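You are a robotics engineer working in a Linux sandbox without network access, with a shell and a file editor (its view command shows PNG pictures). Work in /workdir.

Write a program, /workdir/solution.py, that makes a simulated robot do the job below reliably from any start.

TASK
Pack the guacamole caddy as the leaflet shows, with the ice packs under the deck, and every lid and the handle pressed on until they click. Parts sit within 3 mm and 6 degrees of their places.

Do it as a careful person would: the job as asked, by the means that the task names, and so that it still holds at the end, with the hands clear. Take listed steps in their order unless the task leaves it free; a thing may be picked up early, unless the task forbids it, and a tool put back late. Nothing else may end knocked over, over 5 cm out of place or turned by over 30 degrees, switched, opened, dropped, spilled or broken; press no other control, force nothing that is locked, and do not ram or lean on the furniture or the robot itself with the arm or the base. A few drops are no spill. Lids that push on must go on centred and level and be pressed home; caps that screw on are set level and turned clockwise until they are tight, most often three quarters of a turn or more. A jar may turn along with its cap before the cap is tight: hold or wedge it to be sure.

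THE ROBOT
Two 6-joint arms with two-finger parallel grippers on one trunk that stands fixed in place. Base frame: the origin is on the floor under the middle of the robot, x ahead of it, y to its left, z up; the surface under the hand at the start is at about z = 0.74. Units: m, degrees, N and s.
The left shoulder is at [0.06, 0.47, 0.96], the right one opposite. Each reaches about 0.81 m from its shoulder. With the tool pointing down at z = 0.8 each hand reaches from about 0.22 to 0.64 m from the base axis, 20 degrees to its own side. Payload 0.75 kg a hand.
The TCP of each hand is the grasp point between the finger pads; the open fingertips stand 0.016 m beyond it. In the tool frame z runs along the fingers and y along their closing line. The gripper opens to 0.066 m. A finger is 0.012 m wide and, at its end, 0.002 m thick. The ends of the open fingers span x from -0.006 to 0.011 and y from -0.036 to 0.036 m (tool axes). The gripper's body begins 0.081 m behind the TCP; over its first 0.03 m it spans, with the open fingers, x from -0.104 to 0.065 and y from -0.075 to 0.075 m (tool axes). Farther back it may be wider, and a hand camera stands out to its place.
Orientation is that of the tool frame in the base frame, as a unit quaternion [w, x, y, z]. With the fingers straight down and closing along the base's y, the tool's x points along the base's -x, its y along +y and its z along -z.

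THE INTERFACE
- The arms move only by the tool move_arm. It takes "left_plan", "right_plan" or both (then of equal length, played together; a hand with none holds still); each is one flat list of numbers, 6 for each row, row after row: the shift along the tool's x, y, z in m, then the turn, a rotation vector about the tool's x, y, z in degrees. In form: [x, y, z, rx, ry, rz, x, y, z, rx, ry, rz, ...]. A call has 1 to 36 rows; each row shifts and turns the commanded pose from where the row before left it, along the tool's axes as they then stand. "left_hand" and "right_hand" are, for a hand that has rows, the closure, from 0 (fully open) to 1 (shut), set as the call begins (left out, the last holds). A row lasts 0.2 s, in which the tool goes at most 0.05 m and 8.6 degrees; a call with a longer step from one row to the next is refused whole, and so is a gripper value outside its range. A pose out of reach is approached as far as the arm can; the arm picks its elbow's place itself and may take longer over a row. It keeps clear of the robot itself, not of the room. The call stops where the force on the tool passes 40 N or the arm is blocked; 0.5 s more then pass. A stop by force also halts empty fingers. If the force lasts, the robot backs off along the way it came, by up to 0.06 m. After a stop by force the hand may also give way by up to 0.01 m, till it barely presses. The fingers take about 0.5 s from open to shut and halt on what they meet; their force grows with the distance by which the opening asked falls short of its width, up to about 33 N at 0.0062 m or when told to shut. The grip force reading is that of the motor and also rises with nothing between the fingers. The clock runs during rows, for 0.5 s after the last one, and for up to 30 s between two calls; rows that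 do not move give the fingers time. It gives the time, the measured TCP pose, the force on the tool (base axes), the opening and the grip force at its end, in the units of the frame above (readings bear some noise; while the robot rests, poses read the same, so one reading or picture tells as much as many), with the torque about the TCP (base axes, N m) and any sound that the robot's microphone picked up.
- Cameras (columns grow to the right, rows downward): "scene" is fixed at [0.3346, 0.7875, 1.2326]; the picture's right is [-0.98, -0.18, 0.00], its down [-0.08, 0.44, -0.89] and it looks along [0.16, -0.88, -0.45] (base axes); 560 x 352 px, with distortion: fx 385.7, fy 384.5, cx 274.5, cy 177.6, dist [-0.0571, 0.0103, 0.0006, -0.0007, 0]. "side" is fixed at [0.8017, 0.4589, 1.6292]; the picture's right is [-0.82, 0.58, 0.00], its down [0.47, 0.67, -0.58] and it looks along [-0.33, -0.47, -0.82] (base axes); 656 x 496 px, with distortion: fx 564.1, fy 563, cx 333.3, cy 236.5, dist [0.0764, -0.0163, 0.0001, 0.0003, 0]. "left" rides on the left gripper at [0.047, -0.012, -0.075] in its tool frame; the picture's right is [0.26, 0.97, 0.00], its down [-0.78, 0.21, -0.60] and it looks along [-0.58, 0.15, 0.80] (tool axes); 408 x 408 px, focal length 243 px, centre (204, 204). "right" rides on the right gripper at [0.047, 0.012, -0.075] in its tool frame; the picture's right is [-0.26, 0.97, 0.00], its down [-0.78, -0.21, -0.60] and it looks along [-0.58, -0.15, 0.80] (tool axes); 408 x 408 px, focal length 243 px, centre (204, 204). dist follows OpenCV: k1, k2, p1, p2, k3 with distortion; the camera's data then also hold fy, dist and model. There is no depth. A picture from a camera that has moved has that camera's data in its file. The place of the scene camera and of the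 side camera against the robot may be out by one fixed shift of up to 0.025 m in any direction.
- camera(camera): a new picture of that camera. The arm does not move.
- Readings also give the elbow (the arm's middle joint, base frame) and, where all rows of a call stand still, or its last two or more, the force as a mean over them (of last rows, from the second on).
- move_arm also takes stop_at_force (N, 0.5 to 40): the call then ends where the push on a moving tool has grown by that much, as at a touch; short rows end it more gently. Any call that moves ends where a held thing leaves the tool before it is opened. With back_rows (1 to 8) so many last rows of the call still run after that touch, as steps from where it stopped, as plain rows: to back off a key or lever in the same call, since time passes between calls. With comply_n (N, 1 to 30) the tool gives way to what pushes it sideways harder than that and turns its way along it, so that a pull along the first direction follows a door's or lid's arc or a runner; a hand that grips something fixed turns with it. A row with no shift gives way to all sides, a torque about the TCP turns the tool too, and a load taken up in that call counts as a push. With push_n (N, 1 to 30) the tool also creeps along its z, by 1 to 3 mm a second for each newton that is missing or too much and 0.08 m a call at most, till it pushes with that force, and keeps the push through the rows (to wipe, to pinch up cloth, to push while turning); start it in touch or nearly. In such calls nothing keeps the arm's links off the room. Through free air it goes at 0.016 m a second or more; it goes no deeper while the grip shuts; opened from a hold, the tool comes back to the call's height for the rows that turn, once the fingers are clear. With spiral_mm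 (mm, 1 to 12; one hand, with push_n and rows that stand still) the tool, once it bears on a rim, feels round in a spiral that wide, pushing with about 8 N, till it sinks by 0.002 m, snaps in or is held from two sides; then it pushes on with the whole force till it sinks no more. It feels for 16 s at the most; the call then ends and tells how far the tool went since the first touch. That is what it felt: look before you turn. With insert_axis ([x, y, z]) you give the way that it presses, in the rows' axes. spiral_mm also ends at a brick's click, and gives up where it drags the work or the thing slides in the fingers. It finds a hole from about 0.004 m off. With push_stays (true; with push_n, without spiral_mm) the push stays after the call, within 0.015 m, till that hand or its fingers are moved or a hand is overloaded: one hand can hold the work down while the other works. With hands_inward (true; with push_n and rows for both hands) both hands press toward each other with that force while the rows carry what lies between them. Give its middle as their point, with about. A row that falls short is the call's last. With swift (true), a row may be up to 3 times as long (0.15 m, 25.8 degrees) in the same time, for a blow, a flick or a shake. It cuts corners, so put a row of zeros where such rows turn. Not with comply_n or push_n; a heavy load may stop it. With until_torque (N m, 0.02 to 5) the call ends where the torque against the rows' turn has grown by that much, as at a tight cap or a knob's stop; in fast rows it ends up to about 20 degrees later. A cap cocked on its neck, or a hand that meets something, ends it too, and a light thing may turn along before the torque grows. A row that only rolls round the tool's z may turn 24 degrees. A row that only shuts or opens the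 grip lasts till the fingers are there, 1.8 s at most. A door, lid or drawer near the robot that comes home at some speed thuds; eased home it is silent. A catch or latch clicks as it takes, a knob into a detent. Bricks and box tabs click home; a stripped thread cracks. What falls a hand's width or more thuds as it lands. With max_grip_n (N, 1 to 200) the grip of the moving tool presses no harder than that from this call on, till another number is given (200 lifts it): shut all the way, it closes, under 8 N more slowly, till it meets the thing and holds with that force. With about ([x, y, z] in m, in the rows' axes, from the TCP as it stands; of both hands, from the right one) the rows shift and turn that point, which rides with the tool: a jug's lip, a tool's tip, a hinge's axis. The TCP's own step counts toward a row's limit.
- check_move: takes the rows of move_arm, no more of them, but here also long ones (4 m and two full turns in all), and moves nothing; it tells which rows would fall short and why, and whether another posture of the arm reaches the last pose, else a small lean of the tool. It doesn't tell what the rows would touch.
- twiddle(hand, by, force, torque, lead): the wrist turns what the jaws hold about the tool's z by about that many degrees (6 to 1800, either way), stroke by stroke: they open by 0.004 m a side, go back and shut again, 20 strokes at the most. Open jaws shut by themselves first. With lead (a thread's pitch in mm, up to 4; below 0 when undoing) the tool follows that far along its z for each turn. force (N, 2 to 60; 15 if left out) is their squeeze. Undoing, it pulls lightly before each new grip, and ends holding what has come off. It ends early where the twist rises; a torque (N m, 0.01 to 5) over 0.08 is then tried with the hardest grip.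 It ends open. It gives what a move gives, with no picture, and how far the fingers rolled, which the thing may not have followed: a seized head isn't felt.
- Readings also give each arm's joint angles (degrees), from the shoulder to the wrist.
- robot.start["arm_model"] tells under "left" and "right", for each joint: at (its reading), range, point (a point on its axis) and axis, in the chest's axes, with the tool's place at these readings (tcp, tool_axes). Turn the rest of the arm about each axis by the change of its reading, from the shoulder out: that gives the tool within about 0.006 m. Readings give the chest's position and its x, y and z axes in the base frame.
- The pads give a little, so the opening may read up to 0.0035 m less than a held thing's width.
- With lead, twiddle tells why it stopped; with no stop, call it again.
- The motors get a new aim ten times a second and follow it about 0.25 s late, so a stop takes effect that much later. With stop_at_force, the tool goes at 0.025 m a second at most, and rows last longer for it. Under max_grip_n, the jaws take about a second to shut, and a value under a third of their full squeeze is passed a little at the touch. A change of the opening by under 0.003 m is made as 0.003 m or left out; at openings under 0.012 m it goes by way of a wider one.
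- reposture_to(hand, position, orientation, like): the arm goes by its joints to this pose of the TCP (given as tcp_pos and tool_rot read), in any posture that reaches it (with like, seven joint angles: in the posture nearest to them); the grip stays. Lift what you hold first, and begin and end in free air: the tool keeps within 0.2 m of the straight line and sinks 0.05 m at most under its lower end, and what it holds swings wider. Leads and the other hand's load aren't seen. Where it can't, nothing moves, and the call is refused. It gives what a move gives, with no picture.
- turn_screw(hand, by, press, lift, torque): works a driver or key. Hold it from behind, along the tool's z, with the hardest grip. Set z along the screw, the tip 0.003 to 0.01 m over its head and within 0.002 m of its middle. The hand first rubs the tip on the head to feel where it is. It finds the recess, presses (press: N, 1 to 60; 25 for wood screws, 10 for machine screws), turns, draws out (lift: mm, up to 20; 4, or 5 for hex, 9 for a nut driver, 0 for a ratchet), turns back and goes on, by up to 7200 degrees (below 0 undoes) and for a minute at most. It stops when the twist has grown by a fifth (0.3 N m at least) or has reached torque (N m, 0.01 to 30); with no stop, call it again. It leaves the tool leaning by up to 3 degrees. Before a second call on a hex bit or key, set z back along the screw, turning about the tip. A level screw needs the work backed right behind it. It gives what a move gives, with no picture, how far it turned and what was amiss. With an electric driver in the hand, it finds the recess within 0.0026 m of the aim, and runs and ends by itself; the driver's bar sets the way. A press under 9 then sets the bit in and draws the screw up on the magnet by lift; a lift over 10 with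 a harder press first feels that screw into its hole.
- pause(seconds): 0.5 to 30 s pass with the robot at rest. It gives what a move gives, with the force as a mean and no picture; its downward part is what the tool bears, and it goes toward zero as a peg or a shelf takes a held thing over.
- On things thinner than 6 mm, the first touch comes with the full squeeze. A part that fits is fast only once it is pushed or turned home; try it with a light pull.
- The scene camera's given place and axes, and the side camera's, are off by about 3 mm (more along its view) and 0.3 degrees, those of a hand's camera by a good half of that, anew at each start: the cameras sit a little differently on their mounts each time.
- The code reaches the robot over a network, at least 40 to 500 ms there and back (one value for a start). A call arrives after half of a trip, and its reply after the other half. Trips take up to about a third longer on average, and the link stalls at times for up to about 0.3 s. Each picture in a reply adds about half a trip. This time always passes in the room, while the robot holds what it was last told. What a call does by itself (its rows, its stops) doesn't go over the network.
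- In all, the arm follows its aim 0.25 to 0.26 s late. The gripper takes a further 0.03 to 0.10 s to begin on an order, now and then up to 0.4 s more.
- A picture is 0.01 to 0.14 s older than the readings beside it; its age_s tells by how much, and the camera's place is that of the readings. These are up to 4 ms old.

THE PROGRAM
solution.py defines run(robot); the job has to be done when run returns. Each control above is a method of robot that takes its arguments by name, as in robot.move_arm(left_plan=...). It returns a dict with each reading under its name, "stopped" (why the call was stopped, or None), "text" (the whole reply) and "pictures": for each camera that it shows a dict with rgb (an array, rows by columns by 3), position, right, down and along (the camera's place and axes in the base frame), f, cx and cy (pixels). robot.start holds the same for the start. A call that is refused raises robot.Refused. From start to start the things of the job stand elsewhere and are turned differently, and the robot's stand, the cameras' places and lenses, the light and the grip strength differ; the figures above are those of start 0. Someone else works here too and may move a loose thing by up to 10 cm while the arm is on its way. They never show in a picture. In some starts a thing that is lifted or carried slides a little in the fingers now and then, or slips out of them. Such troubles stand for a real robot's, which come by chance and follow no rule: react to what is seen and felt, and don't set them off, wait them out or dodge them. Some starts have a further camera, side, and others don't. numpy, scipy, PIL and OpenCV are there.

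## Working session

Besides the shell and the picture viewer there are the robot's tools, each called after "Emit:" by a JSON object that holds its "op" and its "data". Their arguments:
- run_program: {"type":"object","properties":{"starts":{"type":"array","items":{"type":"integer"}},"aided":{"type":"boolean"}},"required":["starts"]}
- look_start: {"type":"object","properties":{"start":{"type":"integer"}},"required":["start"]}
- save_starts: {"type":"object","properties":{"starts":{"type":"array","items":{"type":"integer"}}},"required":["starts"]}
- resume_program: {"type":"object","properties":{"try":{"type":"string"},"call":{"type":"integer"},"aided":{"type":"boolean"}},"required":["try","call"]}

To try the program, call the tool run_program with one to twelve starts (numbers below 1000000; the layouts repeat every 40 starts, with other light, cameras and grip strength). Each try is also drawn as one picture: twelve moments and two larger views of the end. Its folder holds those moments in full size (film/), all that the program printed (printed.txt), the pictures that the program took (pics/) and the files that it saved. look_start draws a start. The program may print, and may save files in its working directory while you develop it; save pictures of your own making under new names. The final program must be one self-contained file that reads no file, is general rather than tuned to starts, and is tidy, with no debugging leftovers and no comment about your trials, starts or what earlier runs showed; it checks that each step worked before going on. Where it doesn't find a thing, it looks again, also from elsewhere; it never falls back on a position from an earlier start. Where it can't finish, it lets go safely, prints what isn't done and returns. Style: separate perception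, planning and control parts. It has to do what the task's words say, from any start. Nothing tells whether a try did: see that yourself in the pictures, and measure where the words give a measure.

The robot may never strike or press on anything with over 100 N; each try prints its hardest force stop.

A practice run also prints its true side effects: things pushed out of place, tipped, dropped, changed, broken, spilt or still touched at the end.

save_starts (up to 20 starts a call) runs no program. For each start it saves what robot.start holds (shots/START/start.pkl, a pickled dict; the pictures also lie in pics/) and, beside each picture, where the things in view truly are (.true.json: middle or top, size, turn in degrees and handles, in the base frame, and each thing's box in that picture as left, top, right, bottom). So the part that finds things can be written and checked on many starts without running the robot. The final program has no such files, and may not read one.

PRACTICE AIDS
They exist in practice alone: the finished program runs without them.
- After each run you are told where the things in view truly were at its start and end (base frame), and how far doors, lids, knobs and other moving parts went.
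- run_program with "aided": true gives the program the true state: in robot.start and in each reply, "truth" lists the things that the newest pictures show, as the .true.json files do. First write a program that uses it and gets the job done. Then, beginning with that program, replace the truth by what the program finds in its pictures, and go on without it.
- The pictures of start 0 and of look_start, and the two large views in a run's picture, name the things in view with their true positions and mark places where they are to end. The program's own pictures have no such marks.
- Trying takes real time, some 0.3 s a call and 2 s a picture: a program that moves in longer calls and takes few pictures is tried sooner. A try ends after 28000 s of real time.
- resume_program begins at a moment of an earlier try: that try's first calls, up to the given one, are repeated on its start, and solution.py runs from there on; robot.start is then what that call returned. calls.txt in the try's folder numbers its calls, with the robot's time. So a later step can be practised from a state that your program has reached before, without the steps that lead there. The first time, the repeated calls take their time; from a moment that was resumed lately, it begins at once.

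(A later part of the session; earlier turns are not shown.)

```bash
cd /workdir && cat src/e_planning.py
```

```text
# ======================================================================
# Planning
# ======================================================================

# Where the fingers take a part (mm, degrees): the middle of the bite, the way that the hand faces, the width
# between the pads, the height of the fingertips, how far up the pads the bite lies, and the opening to come with.
Grip = namedtuple("Grip", "at heading width floor depth opening")
GRIPS = {
    "base": [Grip((-78.5, y), heading, 3, 42, 7, 26) for y in (-80, -40, 0) for heading in (90, -90)],
    "deck": [Grip(at, heading + flip, width, 1.5, 3, width + 16) for flip in (0, 180) for at, heading, width in
             (((0, -16), 90, 26), ((-36, -52), 0, 26), ((36, -52), 0, 26), ((-36, 32), 0, 50))],
    "ice": [Grip((0, 0), 90, 55, 7.5, 3, 66)],
    "tub": [Grip((0, 0), 90, 54, 33, 7, 66)],
    "cover": [Grip((0, 0), 90, 13, 12, 6, 36)],
    "lid": [Grip((0, 0), 0, 16, 11.5, 6, 36)],
    "shaker": [Grip((0, 0), 0, 23, 76, 9, 42)],
    "handle": [Grip((0, 0), 90, 22, 124, 11, 44)],
    **{colour: [Grip((0, 0), 0, 50, 33, 8, 66)] for colour in CUP_HOLES},
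}
PITCHES = (0, 5, 10, 15, 20, 25, 30, 35, 39, 42, 45)
LEANS = {"handle": (0, 10, -10, 20, -20), "ice": (0, 5, -5), "tub": (0, 5, -5)}
RISE = 70 * MM
# A place for a part: its pose on a carrier, the depth from the first possible touch, and whether it must click.
Seat = namedtuple("Seat", "kind carrier pose depth snaps")
# A way to hold a part: the tool's pose in the part's frame.
Grasp = namedtuple("Grasp", "cost arm grip hold")


def leaflet(scene):
    """The seats in the order of the leaflet's steps."""
    base, deck, tub = (scene.of_kind(kind)[0] for kind in ("base", "deck", "tub"))
    cups = [scene.of_kind(colour)[0] for colour in CUP_HOLES]

    def seat(kind, carrier, at, height, depth, yaw=0, snaps=False):
        return Seat(kind, carrier, flat(at[0] * MM, at[1] * MM, height * MM, yaw), depth * MM, snaps)

    return [*[seat("ice", base, (0, side * ICE_POCKET), 4, 5, 90) for side in SIDES],
            seat("deck", base, (0, 0), 44, 13),
            seat("tub", deck, TUB_SLOT, -19, 27, 90),
            *[seat(each.kind, deck, CUP_HOLES[each.kind], -18, 26) for each in cups],
            seat("cover", tub, (0, 0), 44, 6, snaps=True),
            *[seat("lid", each, (0, 0), 44, 6, snaps=True) for each in cups],
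            seat("shaker", deck, SHAKER_HOLE, -40, 48),
            seat("handle", base, (0, 0), 28, 29, snaps=True)]


def place_of(seat):
    return seat.carrier.world() @ seat.pose if seat.carrier else seat.pose


def lattice(low, high, spacing):
    """Points on the faces of a box (mm)."""
    points = np.array(list(product(*[np.linspace(a, b, int((b - a) / spacing) + 2) for a, b in zip(low, high)])))
    return points[((points == low) | (points == high)).any(1)] * MM


def finger_points():
    rings = [FINGER[:4] + (FINGER[4:] - FINGER[:4]) * share for share in np.linspace(0, 1, 17)]
    return np.concatenate([*rings, *[(ring + ring[[2, 3, 0, 1]]) / 2 for ring in rings], CARRIAGE])


FINGER_POINTS = finger_points()
BODY_POINTS = np.concatenate([
    lattice((-35, -76, -100), (20, 76, -75), 18), lattice((40, -26, -100), (65, 26, -71), 14),
    lattice((-104, -40, -111), (-45, 40, -90), 22), lattice((-120, -40, -145), (-45, 40, -111), 22),
    lattice((-45, -40, -220), (45, 40, -100), 35)])
BODY_MARGIN = 6 * MM


def holding(grip, pitch, lean):
    rot = pointing(0, grip.heading, pitch, lean)[:3, :3]
    tips = np.concatenate([jaw(FINGER[:4], grip.width * MM, side) for side in SIDES]) @ rot.T
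    bite = rot @ (2.8, 0, 16 - grip.depth) * MM
    return frame(np.r_[np.multiply(grip.at, MM) - bite[:2], grip.floor * MM - tips[:, 2].min()], rot)


def likenesses(part):
    """The turns that leave a part as it is."""
    return [flat(0, 0, 0, yaw) for yaw in range(0, 360, part.period or 15)]


class Planner:
    """Chooses grasps, resting places, viewpoints and routes from what the scene holds."""

    def __init__(self, scene):
        self.scene = scene
        self.reserved = []

    @staticmethod
    def room(points, bodies):
        return min([shape.room(carry(inverse(pose), points)).min() for shape, pose in bodies], default=1)

    def hand_room(self, pose, opening, bodies):
        fingers = np.concatenate([jaw(FINGER_POINTS, opening, side) for side in SIDES])
        return min(self.room(carry(pose, fingers), bodies),
                   self.room(carry(pose, BODY_POINTS), [*bodies, (SHAPES["stand"], np.eye(4))]) - BODY_MARGIN)

    @staticmethod
    def strain(arm, pose, rise):
        """What it costs an arm to work at a pose and that far above it; infinite out of reach."""
        q = arm.joints(pose)
        slack = arm.linkage.slack(q)
        if slack > 0:
            slack = min(slack, arm.linkage.slack(arm.joints(raised(pose, rise))))
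        return np.inf if slack <= 0 else abs(q[5]) / 120 + 10 / (slack + 2)

    def best_turn(self, arm, part, pose, hold, opening, bodies, limit=np.inf):
        """The cost of the easiest of a part's likenesses for a hand with this hold, and that likeness."""
        best = np.inf, None
        turns = [(self.strain(arm, pose @ like @ hold, RISE), like) for like in likenesses(part)]
        for cost, like in sorted(turns, key=lambda each: each[0]):
            if cost >= min(best[0], limit):
                break
            room = self.hand_room(pose @ like @ hold, opening, bodies) / MM
            if room > 0 and cost + 10 / (room + 2) < min(best[0], limit):
                best = cost + 10 / (room + 2), like
        return best

    @staticmethod
    def styles(part):
        """The ways to hold a part, each with what it costs to tip the hand and to hold it off its middle."""
        options = [(pitch / 12 + abs(lean) / 15 + abs(grip.at[0]) / 15, grip, pitch, lean)
                   for grip in GRIPS[part.kind] for pitch in PITCHES for lean in LEANS.get(part.kind, [0])]
        return [(cost, grip, holding(grip, pitch, lean)) for cost, grip, pitch, lean in sorted(options)]

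    def grasps(self, part, arms):
        """All the ways in which these arms can take a part where it lies, the easiest first."""
        bodies, found = self.scene.bodies(part), []
        for arm, (cost, grip, hold) in product(arms, self.styles(part)):
            extra, like = self.best_turn(arm, part, part.world(), hold, grip.opening * MM, bodies)
            if like is not None:
                found.append(Grasp(cost + extra, arm, grip, like @ hold))
        return sorted(found, key=lambda grasp: grasp.cost)

    def setting(self, grasp, part, goal, limit=np.inf):
        """The cost of setting a part down at a goal, and the likeness of the goal to aim for."""
        opening = (grasp.grip.width + 2) * MM
        return self.best_turn(grasp.arm, part, goal, grasp.hold, opening, self.scene.bodies(part), limit)

    def transfer(self, part, grasps, goal, limit=np.inf):
        """The best of these grasps for bringing a part to a goal, or None."""
        best = None
        for grasp in grasps:
            if grasp.cost < limit:
                cost = grasp.cost + self.setting(grasp, part, goal, limit - grasp.cost)[0]
                if cost < limit:
                    best, limit = grasp._replace(cost=cost), cost
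        return best

    def spots(self, part):
        """Free places on the bare table, each with the room around it."""
        ground = self.scene.ground
        clearance = ground.clearance(self.scene.bodies(part) + self.reserved)
        step = 0.01 if part.kind == "deck" else 0.03
        places = np.array(list(product(np.arange(0.24, 0.44, step), np.arange(-0.52, 0.3, 0.03), [TABLE])))
        for yaw in range(0, part.period or 1, 15):
            rooms = sample(clearance, ground.cells(places[:, None] + part.shape.hull @ turn(Z, yaw).T)).min(1)
            for place, room in zip(places[rooms > 14 * MM], rooms[rooms > 14 * MM]):
                yield flat(*place, yaw), min(room, 50 * MM)

    def relay(self, part, grasps, arm, goal, bodies):
        """How to put a part down so that an arm can bring it on to a goal among bodies: grasp, spot, onward cost."""
        onward = [Grasp(cost + self.best_turn(arm, part, goal, hold, grip.width * MM, bodies)[0], arm, grip, hold)
                  for cost, grip, hold in self.styles(part)]
        onward = sorted(onward, key=lambda grasp: grasp.cost)[:8]
        # The middle of the table is kept for what has to pass from one hand to the other.
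        passing = all(grasp.arm is not arm for grasp in grasps)
        options = [(40 * max(spot[1, 3] + 0.3, 0) * (not passing) + 0.06 / room + 2 * distance(spot, part.world()), spot)
                   for spot, room in self.spots(part)]
        best = np.inf, None
        for cost, spot in sorted(options, key=lambda option: option[0]):
            if not grasps or cost + grasps[0].cost + onward[0].cost + 2 > best[0]:
                break
            first = self.transfer(part, grasps[:8], spot, best[0] - cost - onward[0].cost)
            second = first and self.transfer(part, onward, spot, best[0] - cost - first.cost)
            if second:
                best = cost + first.cost + second.cost, (first, spot, second.cost)
        return best[1]

    @staticmethod
    def sweep(start, end, count=7):
        step = gap(end, start)
        return [nudged(start, step * share) for share in np.linspace(0, 1, count)]

    def in_the_way(self, base, poses):
        return [part for part in self.scene.parts if part.found and part is not base and part.parent is not base
                and self.room(carry(part.world(), part.shape.hull), [(base.shape, pose) for pose in poses]) < 14 * MM]

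    def stretch(self, arm, pose):
        """How far the arm has to reach out to the farthest seat of a base at this pose."""
        seats = carry(pose, np.array([(*at, 0) for at in (*CUP_HOLES.values(), TUB_SLOT, (0, -ICE_POCKET))]) * MM)
        return np.linalg.norm((seats - arm.linkage.shoulder)[:, :2], axis=1).max()

    def berth(self, arm, base):
        """Where to draw the base so that an arm reaches all its seats: firm on the board, with little to clear."""
        start, options = base.world(), []
        for dx, dy, yaw in product(np.arange(-0.18, 0.01, 0.01), np.arange(-0.08, 0.041, 0.01), range(0, 31, 10)):
            pose = flat(start[0, 3] + dx, start[1, 3] + dy, BOARD, yaw)
            if self.scene.ground.beyond(carry(pose, [(0, SOCKET * MM, 0), (-70 * MM, 0, 0)])).max() < -12 * MM:
                options.append((100 * max(self.stretch(arm, pose) - 0.58, 0) + 5 * np.hypot(dx, dy) - yaw / 30, pose))
        best = np.inf, start, []
        for cost, pose in sorted(options, key=lambda option: option[0]):
            if cost > best[0]:
                break
            blocking = self.in_the_way(base, self.sweep(start, pose))
            cost += sum(50 if part.kind == "deck" else 2.5 for part in blocking)
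            if cost < best[0]:
                best = cost, pose, blocking
        return best[1:]

    def tucked(self, arm, pose):
        """The pose, drawn toward the shoulder as far as it takes to reach it."""
        inward = unit((arm.linkage.shoulder - pose[:3, 3]) * [1, 1, 0])
        for _ in range(20):
            if arm.joints(pose)[2] > arm.linkage.low[2]:
                break
            pose = nudged(pose, np.r_[5 * MM * inward, 0, 0, 0])
        return pose

    def route(self, arm, goal):
        """Poses from the hand to a goal: as low as clears everything, for the hand and for what it holds."""
        start = arm.world()
        held = [part for part in self.scene.parts if part.parent is arm]
        bodies = self.scene.around(arm, *held) + [(SHAPES["board"], self.scene.ground.board)]

        def room(pose):
            return min([self.hand_room(pose, arm.width, bodies)]
                       + [self.room(carry(pose @ part.local, part.shape.hull), bodies) for part in held])

        needed = min(15 * MM, room(start) - 2 * MM, room(goal) - 2 * MM)
        poses = arm.path(start, goal, 0.03)
        if all(room(pose) > needed for pose in poses):
            return poses
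        for level in np.arange(max(start[2, 3], goal[2, 3]), 1.12, 0.02):
            over = [self.tucked(arm, raised(pose, level - pose[2, 3])) for pose in (start, goal)]
            poses = arm.path(*over, 0.03)
            if all(room(pose) > 15 * MM for pose in poses):
                break
        return arm.path(start, over[0], 0.02) + over[:1] + poses + over[1:] + arm.path(over[1], goal, 0.02)

    def viewpoints(self, arm, target, ranges):
        """Poses that show a point in the free half of the picture, the handiest first."""
        bearing = np.degrees(np.arctan2(*(target - arm.linkage.shoulder)[1::-1]))
        options = sorted(product(ranges, range(10, 56, 15), range(-60, 61, 20)),
                         key=lambda option: 20 * option[0] + abs(option[1] - 25) / 30 + abs(option[2]) / 20)
        bodies, (*_, other) = self.scene.bodies(), self.scene.around(arm)
        for reach, pitch, swing in options:
            pose = pointing(target, bearing + swing, pitch) @ frame((0.02, 0, -reach))
            if (arm.linkage.slack(arm.joints(pose)) > 2 and self.hand_room(pose, WIDEST, bodies) > 25 * MM
                    and self.hand_room(pose, WIDEST, [other]) > 50 * MM):
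                yield pose

    def lookout(self, arm, part, carrier):
        """The viewpoint that would tell most of how a part in the other hand stands to its carrier; None if none helps."""
        scene, view = self.scene, copy(self.scene.views[arm])
        view.opening = WIDEST
        view.refresh()
        known, base = scene.between(part, carrier), scene.base
        shift = transport((part.world() - base.world())[:3, 3])
        sights = [(each.shape, each.world(), scene.around(arm, each)) for each in (part, base)]
        vague = [np.diag(spread(size, size, size / 3, size / 3) ** -2) for size in (30, 1.5)]
        poses = [pose for end in np.unique(np.r_[part.ends(), [0 * Z]], axis=0)
                 for pose in self.viewpoints(arm, carry(part.world(), end), (0.12, 0.17, 0.24))]
        best = 0.85 * part.doubt(known), None
        for pose in [arm.world()] + poses:
            view.pose = pose @ arm.lens
            of_part, of_base = (np.linalg.inv(view.promise(*sight) + info) for sight, info in zip(sights, vague))
            left = known - known @ np.linalg.solve(known + of_part + shift @ of_base @ shift.T, known)
            cost = part.doubt(left) * (1 + min(distance(pose, arm.world()), 0.15))
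            if cost < best[0]:
                best = cost, pose
        return best[1]

    def round(self, near):
        """Points all over the work area, the nearest first, each with the arm that is to look at it."""
        points = carry(self.scene.ground.board, list(product((-0.27, -0.1, 0.06), np.linspace(-0.44, 0.44, 6), [0.02])))
        points = np.r_[[(*near[:2], BOARD)], points]
        return [(min(self.scene.arms, key=lambda arm: np.linalg.norm(point - arm.linkage.shoulder)), point)
                for point in sorted(points, key=lambda point: np.linalg.norm(point - near))]
```

```bash
cd /workdir && cat src/f_arm.py
```

```text
# ======================================================================
# Control: one arm
# ======================================================================


class Linkage:
    """Kinematics of an arm. Angles are in degrees: waist, shoulder, elbow, forearm, pitch, roll."""

    USED = [0, 1, 3, 4, 5, 6]

    def __init__(self, model, chest):
        point = np.array(model["point"])
        upper, fore = point[3] - point[1], point[5] - point[3]
        self.shoulder = np.array(chest) + point[1]
        self.upper, self.fore = np.linalg.norm(upper), np.linalg.norm(fore)
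        self.hand = np.linalg.norm(model["tcp"] - point[5])
        self.bend = np.degrees(np.arctan2(upper[:2] @ unit(fore[:2]), upper[2])) - model["at"][1]
        self.links = (0 * Z, self.upper * turn(Y, self.bend)[:, 2], 0 * Z, self.fore * Z, 0 * Z, self.hand * Z)
        self.low, self.high = (np.array(model["range"])[self.USED] + [8, -8]).T
        self.low[[2, 4]] = self.bend + 20, 15
        pose = frame(np.array(chest) + model["tcp"], np.array(model["tool_axes"]).T)
        axes = self.forward(self.solve(pose))[1][3:].T
        self.signs = np.sign((axes * np.array(model["axis"])[self.USED]).sum(1))

    def forward(self, q):
        """The tool's pose, and how it moves for each radian of each joint."""
        rot, place, axes, points = np.eye(3), self.shoulder, [], []
        for axis, angle, link in zip((Z, Y, Y, Z, Y, Z), q, self.links):
            axes.append(rot @ axis)
            points.append(place)
            rot = rot @ turn(axis, angle)
            place = place + rot @ link
        return frame(place, rot), np.hstack([np.cross(axes, place - np.array(points)), axes]).T

    def solve(self, pose):
        """The elbow-up angles for a pose; one that is too far gets a straight arm."""
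        x, y, z = pose[:3, 3] - self.hand * pose[:3, 2] - self.shoulder
        span = np.clip(np.sqrt(x * x + y * y + z * z), 0.05, self.upper + self.fore - MM)
        bearing, slope = np.degrees([np.arctan2(y, x), np.arctan2(np.hypot(x, y), z)])
        up, down = (np.degrees(np.arccos((a * a + span * span - b * b) / (2 * a * span)))
                    for a, b in ((self.upper, self.fore), (self.fore, self.upper)))
        wrist = (turn(Z, bearing) @ turn(Y, slope + down)).T @ pose[:3, :3]
        hand = np.arctan2(wrist[1, 2], wrist[0, 2]), np.arccos(np.clip(wrist[2, 2], -1, 1)), \
            np.arctan2(wrist[2, 1], -wrist[2, 0])
        return np.array([bearing, slope - up - self.bend, up + down + self.bend, *np.degrees(hand)])

    def slack(self, q):
        """How many degrees the angles stay off the ends of their useful range."""
        return np.minimum(q - self.low, self.high - q).min(-1)


class Friction:
    """Learns by how many degrees each joint's aim has to lead it before it moves.

    The unknowns are the error of the pose believed to be commanded (6), each joint's bias (6) and half its
    dead band (6), how the shoulder's bias and band grow as it leans out (2), and the weight carried (1)."""

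    STIFFNESS = np.array([135, 240, 320, 30, 120, 8.0])
    SCATTER = np.array([0.07, 0.13, 0.18, 0.11, 0.15, 0.14])
    PIVOT = np.array([0.35, 0, 1.0])

    def __init__(self, linkage):
        self.linkage = linkage
        self.state = np.r_[np.zeros(6), 0, -0.6, 0, 0.1, -0.3, 0, 0.12, 0.8, 0.35, 0.08, 0.13, 0.08, -0.7, 0.5, 0]
        self.cov = np.diag(np.r_[spread(3, 4, 0.6, 0.3), 0.1, 0.4, 0.3, 0.25, 0.3, 0.1,
                                 0.04, 0.3, 0.1, 0.04, 0.05, 0.04, 0.3, 0.3, 0] ** 2)

    def terms(self, q, way):
        pose, motion = self.linkage.forward(q)
        lean = np.eye(6)[1] * q[1] / 50
        return np.c_[np.degrees(np.linalg.solve(motion, transport(pose[:3, 3] - self.PIVOT))), np.eye(6),
                     np.diag(way), lean, lean * way, np.degrees(motion[2] / self.STIFFNESS)]

    def lead(self, q, way, push=0):
        """The lead for joints that move this way, with a push downward of so many newtons on top."""
        terms = self.terms(q, way)
        return terms @ self.state - push * terms[:, -1]

    def doubt(self, entries, deviations):
        self.cov[entries, entries] += np.square(deviations)

    def weigh(self, newtons):
        """Starts anew on the weight carried, from a guess."""
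        self.state[-1], self.cov[-1], self.cov[:, -1] = newtons, 0, 0
        self.doubt(-1, 0.6 * newtons)

    def learn(self, q, way, shortfall, aim):
        """Takes in by how much the joints that moved fell short, and gives the commanded pose, corrected."""
        rows = self.terms(q, way)[way != 0]
        expected = rows @ self.cov @ rows.T + np.diag(self.SCATTER[way != 0] ** 2)
        limit = 2.5 * np.sqrt(np.diag(expected))
        gain = self.cov @ rows.T @ np.linalg.inv(expected)
        self.state += gain @ np.clip(shortfall[way != 0], -limit, limit)
        self.cov -= gain @ rows @ self.cov
        aim = nudged(aim, -transport(aim[:3, 3] - self.PIVOT) @ self.state[:6])
        self.state[:6] = 0
        return aim


class Arm:
    """Moves one hand to true poses, making up for the errors of its readings and for friction.

    error holds what the pictures tell: joint offsets (6), a twist of the hand (6), a shift of the
    arm's foot (3) and a small twist that is only valid near the present posture (6)."""

    SPREAD = np.r_[np.radians([1.5, 1.5, 1.5, 2, 2, 2.5]), [1.5 * MM] * 3, np.radians([0.4] * 3), [2 * MM] * 3,
                   [0.6 * MM] * 3, np.radians([0.15] * 3)]

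    def __init__(self, robot, side):
        self.robot, self.side = robot, side
        self.linkage = Linkage(robot.start["arm_model"][side], robot.start["chest position"])
        self.friction = Friction(self.linkage)
        self.error = np.zeros(len(self.SPREAD))
        self.clicks, self.stopped, self.peer = 0, None, None
        self.read(robot.start)
        hand = self.linkage.forward(self.q)[0]
        self.aim = pointing(hand[:3, 3] + 7 * MM * Z, yaw_of(hand @ frame(rot=turn(Y, 180))))
        self.mount = inverse(hand) @ camera_pose(robot.start["pictures"][side])
        self.lens, self.cast = self.mount, None

    def read(self, reply):
        q = np.array(reply[self.side + "_joint angles"])[Linkage.USED] * self.linkage.signs
        pose, motion = self.linkage.forward(q)
        shift = np.radians(motion[:3])
        miss = reply[self.side + "_tcp_pos"] - pose[:3, 3]
        self.q = q + shift.T @ np.linalg.solve(shift @ shift.T + 1e-5 * np.eye(3), miss)
        self.width = reply[self.side + "_gripper_width"]
        self.force = np.array(reply[self.side + "_ft_force"])

    def move(self, rows, **options):
        reply = self.robot.move_arm(**{self.side + "_plan": np.ravel(rows).tolist()}, **options)
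        self.read(reply)
        self.peer.read(reply)
        self.stopped = reply["stopped"]
        self.clicks += any(sound in str(reply.get("heard")) for sound in ("snap", "click"))
        if self.stopped or "out of reach" in reply["text"]:
            self.aim = self.linkage.forward(self.q)[0]
            self.friction.doubt(np.arange(6), spread(5, 8, 1, 0.5))
            return False
        return True

    def picture(self):
        picture = self.robot.camera(camera=self.side)["pictures"][self.side]
        self.q = self.linkage.solve(camera_pose(picture) @ inverse(self.mount))
        if self.cast is None:
            self.cast = colour_cast(picture)
        return picture

    def locate(self, q):
        """The true pose at these readings, and how it moves with each entry of error."""
        pose, motion = self.linkage.forward(q + np.degrees(self.error[:6]))
        pose = nudged(pose @ nudged(np.eye(4), self.error[6:12]), self.drift())
        return pose, np.hstack([motion, np.kron(np.eye(2), pose[:3, :3]), np.eye(6)[:, :3], np.eye(6)])

    def drift(self):
        return self.error[15:] + np.r_[self.error[12:15], 0, 0, 0]

    def world(self):
        return self.locate(self.q)[0]

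    def joints(self, pose):
        pose = nudged(pose, -self.drift()) @ inverse(nudged(np.eye(4), self.error[6:12]))
        return self.linkage.solve(pose) - np.degrees(self.error[:6])

    def path(self, start, end, step):
        """Poses from start to end, about step apart, that turn the way round that the wrist allows."""
        change = self.joints(end) - self.joints(start)
        swing = change[0] - change[5]
        rest = rotvec(start[:3, :3].T @ turn(Z, -swing) @ end[:3, :3])
        wrists = [pose[:3, 3] - self.linkage.hand * pose[:3, 2] for pose in (start, end)]
        length = max(np.linalg.norm(end[:3, 3] - start[:3, 3]), 0.3 * np.linalg.norm(gap(end, start)[3:]),
                     0.3 * np.radians(abs(swing)) * (abs(swing) > 90))
        poses = []
        for t in np.linspace(0, 1, int(length / step) + 2)[1:]:
            rot = turn(Z, swing * t) @ start[:3, :3] @ spin(rest * t)
            poses.append(frame(wrists[0] + (wrists[1] - wrists[0]) * t + self.linkage.hand * rot[:, 2], rot))
        return poses

    def send(self, aims):
        """Plays a list of joint aims as rows of move_arm; False if they weren't all reached."""
        rows, aim = [], self.aim
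        for q in aims:
            step = gap(self.linkage.forward(q)[0], aim)
            count = int(max(np.linalg.norm(step[:3]) / 0.049, np.degrees(np.linalg.norm(step[3:])) / 8.4)) + 1
            for _ in range(count):
                rows.append(np.r_[step[:3] @ aim[:3, :3], np.degrees(step[3:] @ aim[:3, :3])] / count)
                aim = nudged(aim, step / count)
        self.aim = aim
        return all(self.move(chunk) for chunk in np.array_split(rows, (len(rows) + 35) // 36))

    def drive(self, track, touching=False, push=0):
        """Takes the joints along a track, each aim leading by its friction, and then lets them rest."""
        way, held, ways = np.zeros(6), self.q, []
        for q in track:
            moving = np.abs(q - held) > 0.03
            way, held = np.where(moving, np.sign(q - held), way), np.where(moving, q, held)
            ways.append(way)
        aims = [q + self.friction.lead(q, w, push) for q, w in zip([self.q, *track], [ways[0], *ways])]
        rest = track[-1] + self.friction.lead(track[-1], way * [0.6, 0.5, 0.5, 1, 1, 1])
        self.friction.doubt(np.arange(6, 12), 0.03 + min(0.002 * np.abs(track[-1] - self.q).max(), 0.1))
        if self.send(aims + [aims[-1], rest]):
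            short = self.linkage.forward(self.q)[0][2, 3] - self.linkage.forward(track[-1])[0][2, 3]
            if not (push or touching and short > 1.2 * MM):
                self.aim = self.friction.learn(track[-1], way, track[-1] - self.q, self.aim)

    def follow(self, poses, touching=False):
        """Goes through the poses, easing into the last."""
        track = [self.joints(pose) for pose in poses]
        last = track[-1] - ([self.q] + track)[-2]
        if np.abs(last).max() > 1.5:
            track[-1:] = [track[-1] - last * share for share in (0.4, 0.1, 0)]
        self.drive(track, touching)

    def glide(self, goal, step=0.02):
        self.follow(self.path(self.world(), goal, step))

    def trim(self, goal, focus, size, touching=False, push=0):
        """A short move that brings something of this size, at a point in the tool's frame, to where it is at the goal.

        As each joint that moves adds an error of its own, only those are used that do more good than harm."""
        pose, motion = self.locate(self.q)
        weigh = transport(pose[:3, :3] @ focus) * np.array([1, 1, 0.5, size, size, size])[:, None]
        effect, wanted = weigh @ np.radians(motion[:, :6]), weigh @ gap(goal, pose)
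        noise, options = np.square(0.6 * Friction.SCATTER * effect).sum(0), []
        for used in product((0, 1), repeat=6):
            change = np.linalg.lstsq(effect * used, wanted, rcond=None)[0]
            options.append((np.square(effect @ change - wanted).sum() + noise @ used, change))
        change = min(options, key=lambda option: option[0])[1]
        count = int(distance(goal, pose) / (6 * MM)) + 1
        self.drive([self.q + change * (k + 1) / count for k in range(count)], touching, push)

    def press(self, newtons, point):
        """Pushes straight down through a point of the base frame for a moment, then lets off."""
        pose, motion = self.locate(self.q)
        torque = -(transport(point - pose[:3, 3]) @ motion[:, :6])[2]
        way = np.clip(torque / 0.03, -1, 1)
        aims = [self.q + self.friction.lead(self.q, way) + np.degrees(torque * newtons * share / Friction.STIFFNESS)
                for share in (0, 0.25, 0.5, 0.75, 1, 1, 1, 0.5)]
        self.send(aims + [self.q + self.friction.lead(self.q, way / 2)])

    def jaws(self, opening, squeeze=200):
        closure = float(np.clip(1 - opening / WIDEST, 0, 1))
        self.move(np.zeros(6), max_grip_n=squeeze, **{self.side + "_hand": closure})
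```

Emit:
{"op": "resume_program", "data": {"try": "017_start0", "call": 415, "aided": true}}

```text
start 0: the program ran to its end; ended at 1316 s after 284 calls; force stops 0; side effects: none; picture: runs/019_start0/film.png
truly, at the start (base frame, m): blue ice pack middle [0.489, 0.295, 0.761], turned -26.0 degrees; blue ice pack middle [0.465, 0.118, 0.761], turned -20.0 degrees; white cup deck middle [0.65, 0.195, 0.765], turned -90.0 degrees; guacamole tub middle [0.459, -0.057, 0.777], turned 67.0 degrees; red tomato cup middle [0.63, -0.305, 0.777], turned -90.0 degrees; purple onion cup middle [0.712, -0.305, 0.777], turned -90.0 degrees; green cilantro cup middle [0.648, -0.418, 0.777], turned 2.0 degrees; yellow corn cup middle [0.712, -0.39, 0.777], turned -90.0 degrees; orange chili shaker middle [0.59, -0.455, 0.8], turned -90.0 degrees; green tub cover middle [0.472, -0.178, 0.764], turned 0.0 degrees; white cup lid middle [0.546, -0.305, 0.764], turned -90.0 degrees; white cup lid middle [0.546, -0.392, 0.764], turned -90.0 degrees; white cup lid middle [0.416, -0.299, 0.761], turned 38.0 degrees; white cup lid middle [0.414, -0.433, 0.761], turned -99.0 degrees; carrying handle middle [0.59, -0.508, 0.825], turned 0.0 degrees; teal caddy base middle [0.62, -0.1, 0.78], turned -90.0 degrees
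truly, at the end (base frame, m): blue ice pack middle [0.477, -0.053, 0.765], turned 108.0 degrees; blue ice pack middle [0.526, -0.199, 0.767], turned -72.0 degrees; white cup deck middle [0.5, -0.126, 0.8], turned -72.0 degrees; guacamole tub middle [0.475, -0.048, 0.803], turned 108.0 degrees; red tomato cup middle [0.539, -0.13, 0.803], turned -68.0 degrees; purple onion cup middle [0.56, -0.198, 0.803], turned -41.0 degrees; green cilantro cup middle [0.471, -0.152, 0.803], turned 80.0 degrees; yellow corn cup middle [0.492, -0.221, 0.803], turned -19.0 degrees; orange chili shaker middle [0.49, -0.099, 0.804], turned 32.0 degrees; green tub cover middle [0.475, -0.048, 0.834], turned 108.0 degrees; white cup lid middle [0.471, -0.152, 0.834], turned -146.0 degrees; white cup lid middle [0.492, -0.221, 0.834], turned -42.0 degrees; white cup lid middle [0.56, -0.198, 0.834], turned -122.0 degrees; white cup lid middle [0.539, -0.13, 0.834], turned 40.0 degrees; carrying handle middle [0.501, -0.126, 0.855], turned 108.0 degrees; red tape gun middle [0.424, 0.569, 0.769], turned 10.0 degrees
The caddy is packed.
calls 699 pics 67 t 1316.0 real 818 cpu 43
```

```bash
cd /workdir && cat src/c_vision.py
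```

```text
# ======================================================================
# Perception: one picture
# ======================================================================

# Each colour in shade and in light, as logarithms of red over green, blue over green and brightness.
PALETTE = {
    "table": ((0.37, -0.69, 4.2), (0.25, -0.43, 5.0)), "brown": ((0.39, -0.57, 3.7), (0.30, -0.38, 4.45)),
    "black": ((0.20, -0.45, 2.3), (0.25, -0.45, 3.3)), "white": ((0.17, -0.35, 4.2), (0.09, -0.20, 5.3)),
    "teal": ((-0.8, -0.28, 3.2), (-0.48, -0.19, 4.5)), "blue": ((-0.25, 0.00, 4.0), (-0.40, 0.06, 5.0)),
    "lime": ((-0.19, -1.35, 3.9), (-0.15, -0.70, 4.8)), "green": ((-0.42, -0.98, 3.1), (-0.29, -0.85, 4.0)),
    "avocado": ((0.06, -1.35, 3.7), (0.06, -0.70, 4.7)), "yellow": ((0.38, -1.9, 3.5), (0.31, -1.10, 4.6)),
    "orange": ((0.90, -1.50, 3.4), (0.75, -1.00, 4.1)), "red": ((1.20, -0.65, 3.1), (0.85, -0.40, 4.5)),
    "purple": ((0.58, 0.45, 3.5), (0.26, -0.04, 4.9)), "cream": ((0.26, -0.66, 3.9), (0.20, -0.45, 4.8))}
TABLE_HUE = np.array([0.29, -0.53, 4.8])
HUE_SCATTER = np.array([0.05, 0.1, 0.3])
SHAPE_FLAW = 0.25 * MM
DRAWS = np.random.default_rng(0).normal(size=(900, 6))

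Fit = namedtuple("Fit", "pose info pull count support")


def camera_pose(picture):
    u, _, v = np.linalg.svd(np.stack([picture["right"], picture["down"], picture["along"]], 1))
    return frame(picture["position"], u @ v)


def hues(image):
    return np.log(image + 6) @ np.float32([[1, 0, 1 / 3], [-1, -1, 1 / 3], [0, 1, 1 / 3]])


def colour_cast(picture):
    """The camera's tint, from the bare table in the near part of a picture."""
    near = hues(cv2.blur(picture["rgb"][:130].astype(np.float32), (3, 3))).reshape(-1, 3)
    return np.median(near[near[:, 2] > np.percentile(near[:, 2], 25)], 0) - TABLE_HUE


def classify(hue):
    """A map for each colour of the palette: how likely each pixel has it."""
    scaled = np.float32(hue / HUE_SCATTER).reshape(-1, 3).T.copy()
    odds = []
    for shade, light in np.float32(np.array(list(PALETTE.values())) / HUE_SCATTER):
        offset, span = scaled - shade[:, None], light - shade
        offset -= span[:, None] * np.clip(span @ offset / (span @ span), 0, 1)
        odds.append(1 / np.square(np.square(4 + np.square(offset).sum(0))))
    return dict(zip(PALETTE, (np.array(odds) / sum(odds)).reshape(-1, *hue.shape[:2])))


def sample(image, pixels, border=cv2.BORDER_CONSTANT):
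    if pixels.size == 0:
        return np.zeros(pixels.shape[:-1] + image.shape[2:])
    grid = np.float32(pixels).reshape(-1, pixels.shape[-2], 2)
    return cv2.remap(image, grid, None, cv2.INTER_LINEAR, borderMode=border).reshape(pixels.shape[:-1] + image.shape[2:])


def grown(mask, pixels):
    return cv2.dilate(np.uint8(mask), cv2.getStructuringElement(cv2.MORPH_ELLIPSE, (2 * pixels + 1,) * 2)) > 0


class View:
    """A picture from a hand's camera, with the means to find known shapes in it."""

    def __init__(self, arm, picture):
        self.arm, self.q, self.opening = arm, arm.q, arm.width
        self.focal, self.centre = picture["f"], np.array([picture["cx"], picture["cy"]]) - 0.5
        self.image = cv2.GaussianBlur(picture["rgb"].astype(np.float32), (0, 0), 0.7)
        self.chance = classify(hues(cv2.GaussianBlur(self.image, (0, 0), 0.7)) - arm.cast)
        self.pose = self.free = None
        self.refresh()

    def refresh(self):
        self.pose = self.arm.locate(self.q)[0] @ self.arm.lens
        self.free = np.float32(~grown(self.fingers(self.arm.lens, FINGER, CARRIAGE), 5))
        self.free[:2] = self.free[-2:] = self.free[:, :2] = self.free[:, -2:] = 0

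    def project(self, points, camera=None):
        local = carry(inverse(self.pose if camera is None else camera), points)
        return local[..., :2] / np.maximum(local[..., 2:], 3 * MM) * self.focal + self.centre

    def ground(self, height):
        """For each pixel, the point at this height that it shows."""
        pixels = np.stack(np.indices(self.free.shape)[::-1], -1)
        rays = (pixels - self.centre) / self.focal @ self.pose[:3, :2].T + self.pose[:3, 2]
        return self.pose[:3, 3] + rays * (height - self.pose[2, 3]) / np.minimum(rays[..., 2:], -1e-3)

    def stencil(self, bodies, camera=None):
        """The pixels within the hull of any of these sets of points."""
        mask = np.zeros(self.image.shape[:2], np.uint8)
        for points in bodies:
            corners = np.int32(np.round(np.clip(self.project(points, camera), -4000, 4000) * 8))
            cv2.fillConvexPoly(mask, cv2.convexHull(corners), 1, shift=3)
        return mask > 0

    def fingers(self, lens, *bodies):
        return self.stencil([jaw(body, self.opening, side) for body in bodies for side in SIDES], lens)

    def silhouette(self, shape, pose):
        return self.stencil([carry(pose, loft.points) for loft in shape.lofts if not loft.hollow])

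    def match(self, mark, pose, reach, swing, hidden):
        """Slides a shape by up to reach and turns it by up to swing degrees, to where its colour lies.

        Gives the pose, the share of it that is in sight, and by how much the colour stands out there."""
        known = self.free * ~hidden
        evidence = (2 * self.chance[mark.lofts[0].colour] - 1) * known
        size = (mark.high - mark.low).max()
        while True:
            middle = carry(pose, (mark.low + mark.high) / 2)
            ticks = np.linspace(-0.9, 0.9, 30) * size
            eye = self.pose[:3, 3]
            across = unit(np.cross(Z, middle - eye))
            plane = middle + ticks[:, None, None] * across + ticks[:, None] * np.cross(across, Z)
            below = plane + unit(plane - eye) * size
            inside = mark.blocks(carry(inverse(pose), eye), carry(inverse(pose), below.reshape(-1, 3))).reshape(30, 30)
            ring = grown(inside, 2) & ~inside
            if inside.sum() < 4:
                return pose, 0, 0
            points = np.r_[plane[inside], plane[ring]]
            weights = np.r_[np.full(inside.sum(), 1 / inside.sum()), np.full(ring.sum(), -0.5 / ring.sum())]
            shifts = np.linspace(-reach, reach, 9)
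            shifts = (shifts[:, None, None] * X + shifts[:, None] * Y).reshape(-1, 1, 3)
            yaws = np.linspace(-swing, swing, 1 + 2 * int(np.ceil(max(swing / 15, min(swing, 3)))))
            trials = np.array([(points - pose[:3, 3]) @ turn(Z, yaw).T + pose[:3, 3] + shifts for yaw in yaws])
            pixels = self.project(trials)
            scores = sample(evidence, pixels) @ weights - 0.02 * np.linalg.norm(shifts[:, 0], axis=1) / size
            best = np.unravel_index(scores.argmax(), scores.shape)
            pose = nudged(pose, np.r_[shifts[best[1], 0], np.radians(yaws[best[0]]) * Z])
            reach, swing = reach / 3, min(swing / 2, 12)
            if reach < 1.5 * MM:
                break
        seen, found = (sample(image, pixels[best]) for image in (known, evidence))
        inner, outer = (found[pick].sum() / max(seen[pick].sum(), 1) for pick in (weights > 0, weights < 0))
        return pose, seen[weights > 0].mean(), min(inner, -outer)

    def outline(self, shape, pose, blockers):
        """Points about four pixels apart on the edges that should show: place, pixel, outward normal, colour."""
        start, end, left, right, crease = shape.lines
        eye = carry(inverse(pose), self.pose[:3, 3])
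        front_left, front_right = (((eye - start) * normal).sum(1) > 0 for normal in (left, right))
        rim = front_left != front_right
        lines = np.flatnonzero(rim | crease & front_left & front_right)
        lengths = np.linalg.norm(unit(start[lines] - eye) - unit(end[lines] - eye), axis=1) * self.focal * 1.15
        total = np.cumsum(lengths)
        marks = np.arange(2, total[-1], 4)
        on = np.searchsorted(total, marks)
        lines, back = lines[on], (total[on] - marks) / lengths[on]
        points = carry(pose, end[lines] + (start - end)[lines] * back[:, None])
        pixels = self.project(points)
        shown = sample(self.free, pixels) > 0.99
        for other, place in [(shape, pose), *blockers]:
            into = inverse(place)
            shown[shown] = ~other.blocks(carry(into, self.pose[:3, 3]), carry(into, points[shown]))
        points, pixels, lines = points[shown], pixels[shown], lines[shown]
        along, outward = (self.project(points + 1e-4 * unit(way[lines]) @ pose[:3, :3].T) - pixels
                          for way in (end - start, left + right * rim[:, None]))
        normals = unit(along[:, ::-1] * [1, -1])
        normals *= np.where((normals * outward).sum(1) < 0, -1, 1)[:, None]
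        return points, pixels, normals, np.where(rim[lines], shape.colours[lines], "")

    def edges(self, pixels, normals, colours, reach):
        """Offsets across each point of an outline, half a pixel apart, and how well each serves as its edge."""
        steps = np.arange(-reach - 2.5, reach + 2.6, 0.5)
        line = pixels[:, None] + normals[:, None] * steps[:, None]
        aside = normals[:, None, ::-1] * [1.2, -1.2]
        profile = sum(sample(self.image, line + k * aside, cv2.BORDER_REPLICATE) for k in (-1, 0, 1)) / 3
        slope, level = (profile[:, 6:-2] - profile[:, 2:-6]) / 2, (profile[:, 6:-2] + profile[:, 2:-6]) / 2
        shading = (slope * unit(level)).sum(-1)
        strength = np.hypot(shading, 2.5 * np.linalg.norm(slope - shading[..., None] * unit(level), axis=-1))
        before, peak, after = strength[:, :-2], strength[:, 1:-1], strength[:, 2:]
        offsets = steps[5:-5] + np.clip(0.25 * (before - after) / np.minimum(before - 2 * peak + after, -1e-6), -.5, .5)
        contrast = peak / (np.linalg.norm(level[:, 1:-1], axis=-1) + 30)
        scores = contrast ** 3 / (contrast ** 2 + 0.02 ** 2) / (contrast + 0.06) * ((peak >= before) & (peak > after))
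        scores *= sample(self.free, line[:, 5:-5])
        # A top face is lighter than the wall below it, and a pale part is lighter than what lies behind.
        scores[np.isin(colours, ("", "cream", "white"))[:, None] & (shading[:, 1:-1] > 0)] *= 0.3
        for colour in set(colours) & set(PALETTE) - {"cream"}:
            chance = sample(self.chance[colour], line[colours == colour])
            inner, outer = chance[:, 1:-9], chance[:, 9:-1]
            scores[colours == colour] *= (0.2 + 0.8 * inner) * (1 - 0.6 * outer)
        return offsets, scores

    def leverage(self, points, pixels, normals, origin):
        """By how many pixels points of an outline move along their normals for a step of their part."""
        depth = (points - self.pose[:3, 3]) @ self.pose[:3, 2]
        local = np.c_[normals * self.focal, -((pixels - self.centre) * normals).sum(1)] / depth[:, None]
        pull = local @ self.pose[:3, :3].T
        return np.c_[pull, np.cross(points - origin, pull)]

    def promise(self, shape, pose, blockers):
        """What a picture from here would tell of a shape's pose, as an inverse covariance."""
        lever = self.leverage(*self.outline(shape, pose, blockers)[:3], pose[:3, 3])
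        return lever.T @ lever * min(1 / 5, 40 / len(lever)) if len(lever) > 25 else np.zeros((6, 6))

    def fit(self, shape, expected, cov, start, blockers, least=3):
        """Draws a shape from start onto the picture's edges, held back by its expected pose. None if out of sight."""
        step, reach = gap(start, expected), None
        for _ in range(6):
            pose, first = nudged(expected, step), step
            points, pixels, normals, colours = self.outline(shape, pose, blockers)
            if len(points) < 12:
                return None
            lever, rim = self.leverage(points, pixels, normals, pose[:3, 3]), np.float32(colours != "")
            reach = reach or round(float(np.clip(3 * play(lever, cov), least, 24)))
            offsets, scores = self.edges(pixels, normals, colours, reach)
            if reach > 3:
                step, reach = best_step(step, cov, lever, scores, reach), max(reach // 4, 3)
                continue
            flaws = SHAPE_FLAW * np.linalg.norm(lever[:, :3], axis=1, keepdims=True)
            step, info, pull, shares = fine_step(step, cov, lever, rim, flaws, offsets, scores)
            if np.abs(lever @ (step - first)).max() < 1.2:
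                break
        support, surprise = np.average(shares, weights=0.4 + 0.6 * rim), step @ np.linalg.solve(cov, step)
        return Fit(nudged(expected, step), info, pull, len(points), support - max(surprise - 15, 0) / 100)


def play(lever, cov):
    """By how many pixels an outline may be off."""
    return np.sqrt(((lever @ cov) * lever).sum(1).mean())


def best_step(first, cov, lever, scores, reach):
    """Of many steps drawn ever more closely round the best so far, the one that brings most points onto edges."""
    draws = DRAWS @ np.linalg.cholesky(cov).T * reach / 3 / play(lever, cov)
    rows, weight = np.arange(len(lever)), min(1 / 5, 40 / len(lever))
    steps = first + draws
    for shrink in (0.35, 0.15, 0):
        width = max(reach / 3 * (shrink + 0.08), 0.9)
        blur = np.exp(-0.5 * (np.arange(-20, 21) / 2 / width) ** 2)
        table = np.log(np.minimum(cv2.filter2D(scores, -1, blur[None], borderType=cv2.BORDER_CONSTANT), 1) + 0.06)
        columns = np.clip(np.rint(2 * (reach + (steps - first) @ lever.T)), 0, 4 * reach).astype(int)
        merit = weight * table[rows, columns].sum(1) - 0.5 * (steps * np.linalg.solve(cov, steps.T).T).sum(1)
        leaders = steps[np.argsort(-merit)[:6]]
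        steps = np.resize(leaders, draws.shape) + shrink * draws
    return leaders[0]


def fine_step(first, cov, lever, rim, flaws, offsets, scores):
    """Least squares onto the nearest edges: the step, what they tell of it, and how well each point is borne out."""
    step, swell = first, 0
    for width in np.geomspace(1.5, 0.7, 6):
        miss = offsets - (lever @ (step - first))[:, None]
        shares = scores * np.exp(-0.5 * ((miss - swell * rim[:, None]) / np.hypot(width, flaws)) ** 2)
        shares /= shares.sum(1, keepdims=True) + 0.035
        trust = min(1 / 5, 40 / len(lever)) ** 0.5 / np.hypot(min(width, 1), flaws)
        rows = np.c_[lever, rim] * trust
        info, pull = (rows.T * shares.sum(1)) @ rows, rows.T @ (shares * miss * trust).sum(1)
        # Blur lets a whole outline look a little wider or narrower: that is solved for and set aside.
        link, firmness, widening = info[:6, 6], info[6, 6] + 1 / 0.4 ** 2, pull[6]
        info, pull = info[:6, :6] - np.outer(link, link) / firmness, pull[:6] - link * widening / firmness
        change = cov @ np.linalg.solve(np.eye(6) + info @ cov, pull + info @ step) - step
        step, swell, pull = step + change, (widening - link @ change) / firmness, pull - info @ change
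    return step, info, pull, shares.sum(1)


def fit_lens(views):
    """Where the camera really sits on its hand: shifts it till the open fingertips lie on what stays dark."""
    view, lens = views[0], views[0].arm.mount
    bright = np.sqrt(np.minimum(np.max([v.image.mean(-1) for v in views], 0), 110 * np.exp(view.arm.cast[2])))
    points, normals = [], []
    for side in SIDES:
        corners = jaw(FINGER, view.opening, side)
        pixels = view.project(corners, lens)
        hull = cv2.convexHull(np.float32(pixels), returnPoints=False)[:, 0]
        for a, b in zip(hull, np.roll(hull, -1)):
            tip, other = min(a, b), max(a, b)
            if tip < 4:
                shares = np.linspace(0.1, 0.9, 6) if other < 4 else np.linspace(0.02, 0.4, 14)
                points.extend(corners[tip] + (corners[other] - corners[tip]) * shares[:, None])
                normals.extend([unit(pixels[b] - pixels[a])[::-1] * [1, -1]] * len(shares))

    def contrast(trial, width):
        across = view.project(points, trial)[:, None] + np.array(normals)[:, None] * np.linspace(-1, 1, 8)[:, None] * width
        return sample(bright, across).sum(0) @ np.repeat([-1, 1], 4)

    for size, width in ((2, 10), (2, 8), (1, 5), (1, 4), (0.5, 3), (0.25, 3), (0.25, 3)):
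        trials = [frame(np.multiply(shift, size * MM)) @ lens for shift in product((-1, 0, 1), repeat=3)]
        lens = max(trials, key=lambda trial: contrast(trial, width))
    return lens


class Ground:
    """The table from above, pieced together from pictures: where the board lies, and where it is bare."""

    CELL, CORNER = 4 * MM, np.array([0.1, -1.0, TABLE])
    GRID = CORNER + CELL * np.moveaxis(np.mgrid[:260, :500, :1], 0, -1)[:, :, 0]

    def __init__(self, views, bodies):
        for view in views:
            view.refresh()
        seen, brown, table, cream = sum(
            np.array([sample(view.free * chance, view.project(self.GRID))
                      for chance in (1, view.chance["brown"], view.chance["table"], view.chance["cream"])])
            for view in views)
        self.bare = cv2.blur(np.float32((brown + table + cream) / (seen + 0.1)), (5, 5)) > 0.5
        votes, results = np.float32((brown - table) / (seen + 0.5)), []
        for yaw in np.arange(-8, 8.1, 0.5):
            local = (self.GRID[:131, :251] - self.GRID[65, 125]) @ turn(Z, yaw)
            inside = np.float32((np.abs(local) < SHAPES["board"].high).all(-1))
            _, score, _, (column, row) = cv2.minMaxLoc(cv2.matchTemplate(votes, inside, cv2.TM_CCORR))
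            results.append((score, *self.GRID[row + 65, column + 125], yaw))
        self.board = flat(*max(results)[1:])
        cov = np.diag(spread(8, 0.1, 0.02, 1) ** 2)
        fits = [fit for view in views if (fit := view.fit(SHAPES["board"], self.board, cov, self.board, bodies))]
        info = sum(fit.info * fit.support ** 4 for fit in fits) + np.linalg.inv(cov)
        pull = sum(fit.info @ gap(fit.pose, self.board) * fit.support ** 4 for fit in fits)
        self.board = nudged(self.board, np.linalg.solve(info, pull + np.zeros(6)))

    def beyond(self, points):
        """How far points lie outside the board's edges, along its two axes."""
        return np.abs(carry(inverse(self.board), points)[..., :2]) - SHAPES["board"].high[:2]

    def cells(self, points):
        return (points - self.CORNER)[..., 1::-1] / self.CELL

    def clearance(self, bodies):
        """A map of how far each place on the table is from the board, from these bodies and from all that isn't bare."""
        free = np.uint8(grown(self.bare, 4) & (self.beyond(self.GRID).max(-1) > 0))
        for shape, pose in bodies:
            cv2.fillConvexPoly(free, cv2.convexHull(np.int32(np.round(self.cells(carry(pose, shape.points))))), 0)
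        return cv2.distanceTransform(free, cv2.DIST_L2, 5) * self.CELL
```

View /workdir/runs/019_start0/film.png

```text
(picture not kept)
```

```bash
cd /workdir && grep -E "==|SINK|SEATED|doubt|TROUBLE|!call|snap|take|insert|lookout" runs/019_start0/log.txt | cut -c1-130 | head -120
```

```text
SEATED ice [ 0.4 -3.3  2. ] tilt 1.8 yaw -0.0
SEATED ice [-0.5  0.4  0.1] tilt 0.5 yaw -0.0
SEATED deck [-0.5  0.5 -0.3] tilt 0.0 yaw 0.2
SEATED tub [ 0.7 -0.6  1.5] tilt 0.7 yaw -0.0
SEATED red [-1.3 -0.7 -0.4] tilt 1.4 yaw -0.0
SEATED purple [-0.2 -0.1 -0. ] tilt 1.3 yaw -0.3
SEATED green [-0.3  0.3 -0.5] tilt 1.9 yaw -0.0
SEATED yellow [ 0.2 -0.3 -1.2] tilt 2.0 yaw 0.4
== call 415 t 0 packed 8 cpu 1.9
#415 t0 take cover right(0, 0)/h90/p10/c5.5
#424 t778 insert seat[481.4 -48.1 822. ]
   doubt 0.56 0.56
   doubt 0.46 0.46
   doubt 0.43 0.43
 #440 SINK cover from 0.4 to 0.5 left 0.7
 #440 t807 snap [481.1 -47.8 822. ]/az108/p0 0
   !call 441 move_arm None ['snap']
 -> snap True
SEATED cover [-0.5  0.7 -1.4] tilt 0.7 yaw 0.1
== call 444 t 813.7 packed 9 cpu 4.1
#444 t814 take lid right(0, 0)/h0/p10/c5.8
#453 t832 insert seat[ 545.  -130.1  821.7]
   doubt 0.40 0.40
   doubt 0.32 0.32
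   doubt 0.30 0.30
 #469 SINK lid from 0.1 to 1.0 left 0.8
 #469 t862 snap [ 544.7 -130.4  821.7]/az138/p1 1
   !call 473 move_arm None ['snap']
 -> snap True
SEATED lid [-0.4 -0.   0.1] tilt 0.6 yaw -0.1
== call 476 t 876.6 packed 10 cpu 6.7
#476 t877 take lid right(0, 0)/h0/p10/c4.8
#486 t898 insert seat[ 567.  -198.   822.8]
   doubt 0.41 0.41
   doubt 0.32 0.32
   doubt 0.30 0.30
   doubt 0.29 0.29
   doubt 0.29 0.29
 #510 SINK lid from 0.3 to 1.4 left 1.1
 #510 t939 snap [ 566.4 -197.8  822.8]/az-163/p1 2
   !call 514 move_arm None ['snap']
 -> snap True
SEATED lid [-0.8  0.4 -0.3] tilt 1.1 yaw 0.2
== call 517 t 954.0 packed 11 cpu 10.6
#517 t954 take lid right(0, 0)/h0/p0/c3.5
#527 t972 insert seat[ 476.6 -151.5  822.2]
   doubt 0.41 0.41
   doubt 0.32 0.32
 #536 SINK lid from 0.6 to 0.3 left 0.5
 #536 t990 snap [ 476.7 -151.8  822.2]/az-57/p0 3
   !call 539 move_arm None ['snap']
 -> snap True
SEATED lid [-0.4  0.4 -0.7] tilt 0.1 yaw 0.1
== call 546 t 1009.8 packed 12 cpu 15.1
#546 t1010 take lid right(0, 0)/h0/p5/c3.3
#556 t1028 insert seat[ 499.2 -221.   822.3]
   doubt 0.43 0.43
   doubt 0.32 0.32
   doubt 0.30 0.30
   doubt 0.29 0.29
 #577 SINK lid from 0.5 to 0.5 left 0.8
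 #577 t1062 snap [ 499.5 -221.1  822.3]/az49/p1 4
   !call 580 move_arm None ['snap']
 -> snap True
SEATED lid [-0.9  2.  -0.3] tilt 1.8 yaw 0.1
== call 587 t 1082.7 packed 13 cpu 19.2
#587 t1083 take shaker right(0, 0)/h0/p5/c3.9
#598 t1104 insert seat[496.7 -99.2 755.9]
  #600 t1112 lookout left shaker deck
  -> lookout [ 391.6   37.  1010.6]/az-53/p40
  #603 t1118 lookout left shaker deck
  -> lookout 
   doubt 1.71 0.77
  #609 t1128 lookout left shaker deck
  -> lookout [392.9  34.5 979.1]/az-53/p40
   doubt 0.91 0.67
  #616 t1138 lookout left shaker deck
  -> lookout 
   doubt 0.85 0.85
 #625 SINK shaker from 0.6 to 0.6 left 0.6
SEATED shaker [-1.4 -0.1  0.8] tilt 0.2 yaw 0.2
== call 628 t 1159.8 packed 14 cpu 24.1
#628 t1160 take handle right(0, 0)/h90/p10/c2.6
#638 t1181 insert seat[ 506.4 -126.6  780.3]
  #640 t1189 lookout left handle base
  -> lookout [516.4  78.8 955.3]/az-93/p55
  #642 t1197 lookout left handle base
  -> lookout [327.8 -12.7 958.5]/az-34/p55
   doubt 3.03 0.59
  #650 t1216 lookout left handle base
  -> lookout [324.  -15.2 958. ]/az-34/p54
  #651 t1216 lookout left handle base
  -> lookout 
   doubt 1.11 0.75
  #656 t1226 lookout left handle base
  -> lookout [324.  -15.6 957.3]/az-34/p54
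  #657 t1226 lookout left handle base
  -> lookout [496.5 113.2 864.2]/az-109/p55
   !call 658 move_arm None ["left hand out of reach, approached as far as the arm can: row 11 (row 11: the arm can't take that pos
  #659 t1232 lookout left handle base
  -> lookout [496.7 114.3 865.4]/az-109/p55
   doubt 1.16 0.50
  #666 t1247 lookout left handle base
  -> lookout [500.3 105.  871.8]/az-109/p56
   doubt 1.02 0.70
  #672 t1255 lookout left handle base
  -> lookout [500.1 104.8 871.2]/az-109/p56
  #673 t1255 lookout left handle base
  -> lookout 
   doubt 1.08 0.74
  #678 t1264 lookout left handle base
  -> lookout [331.7 -12.6 936.5]/az-33/p55
   !call 680 move_arm None ["left hand out of reach, approached as far as the arm can: row 5 (row 5: the arm can't take that pose 
  #681 t1273 lookout left handle base
  -> lookout 
   doubt 1.11 0.79
 #691 SINK handle from 0.8 to 3.0 left 3.4
 #691 t1292 snap [ 506.2 -125.5  780.4]/az-162/p0 5
   !call 694 move_arm None ['snap']
 -> snap True
```

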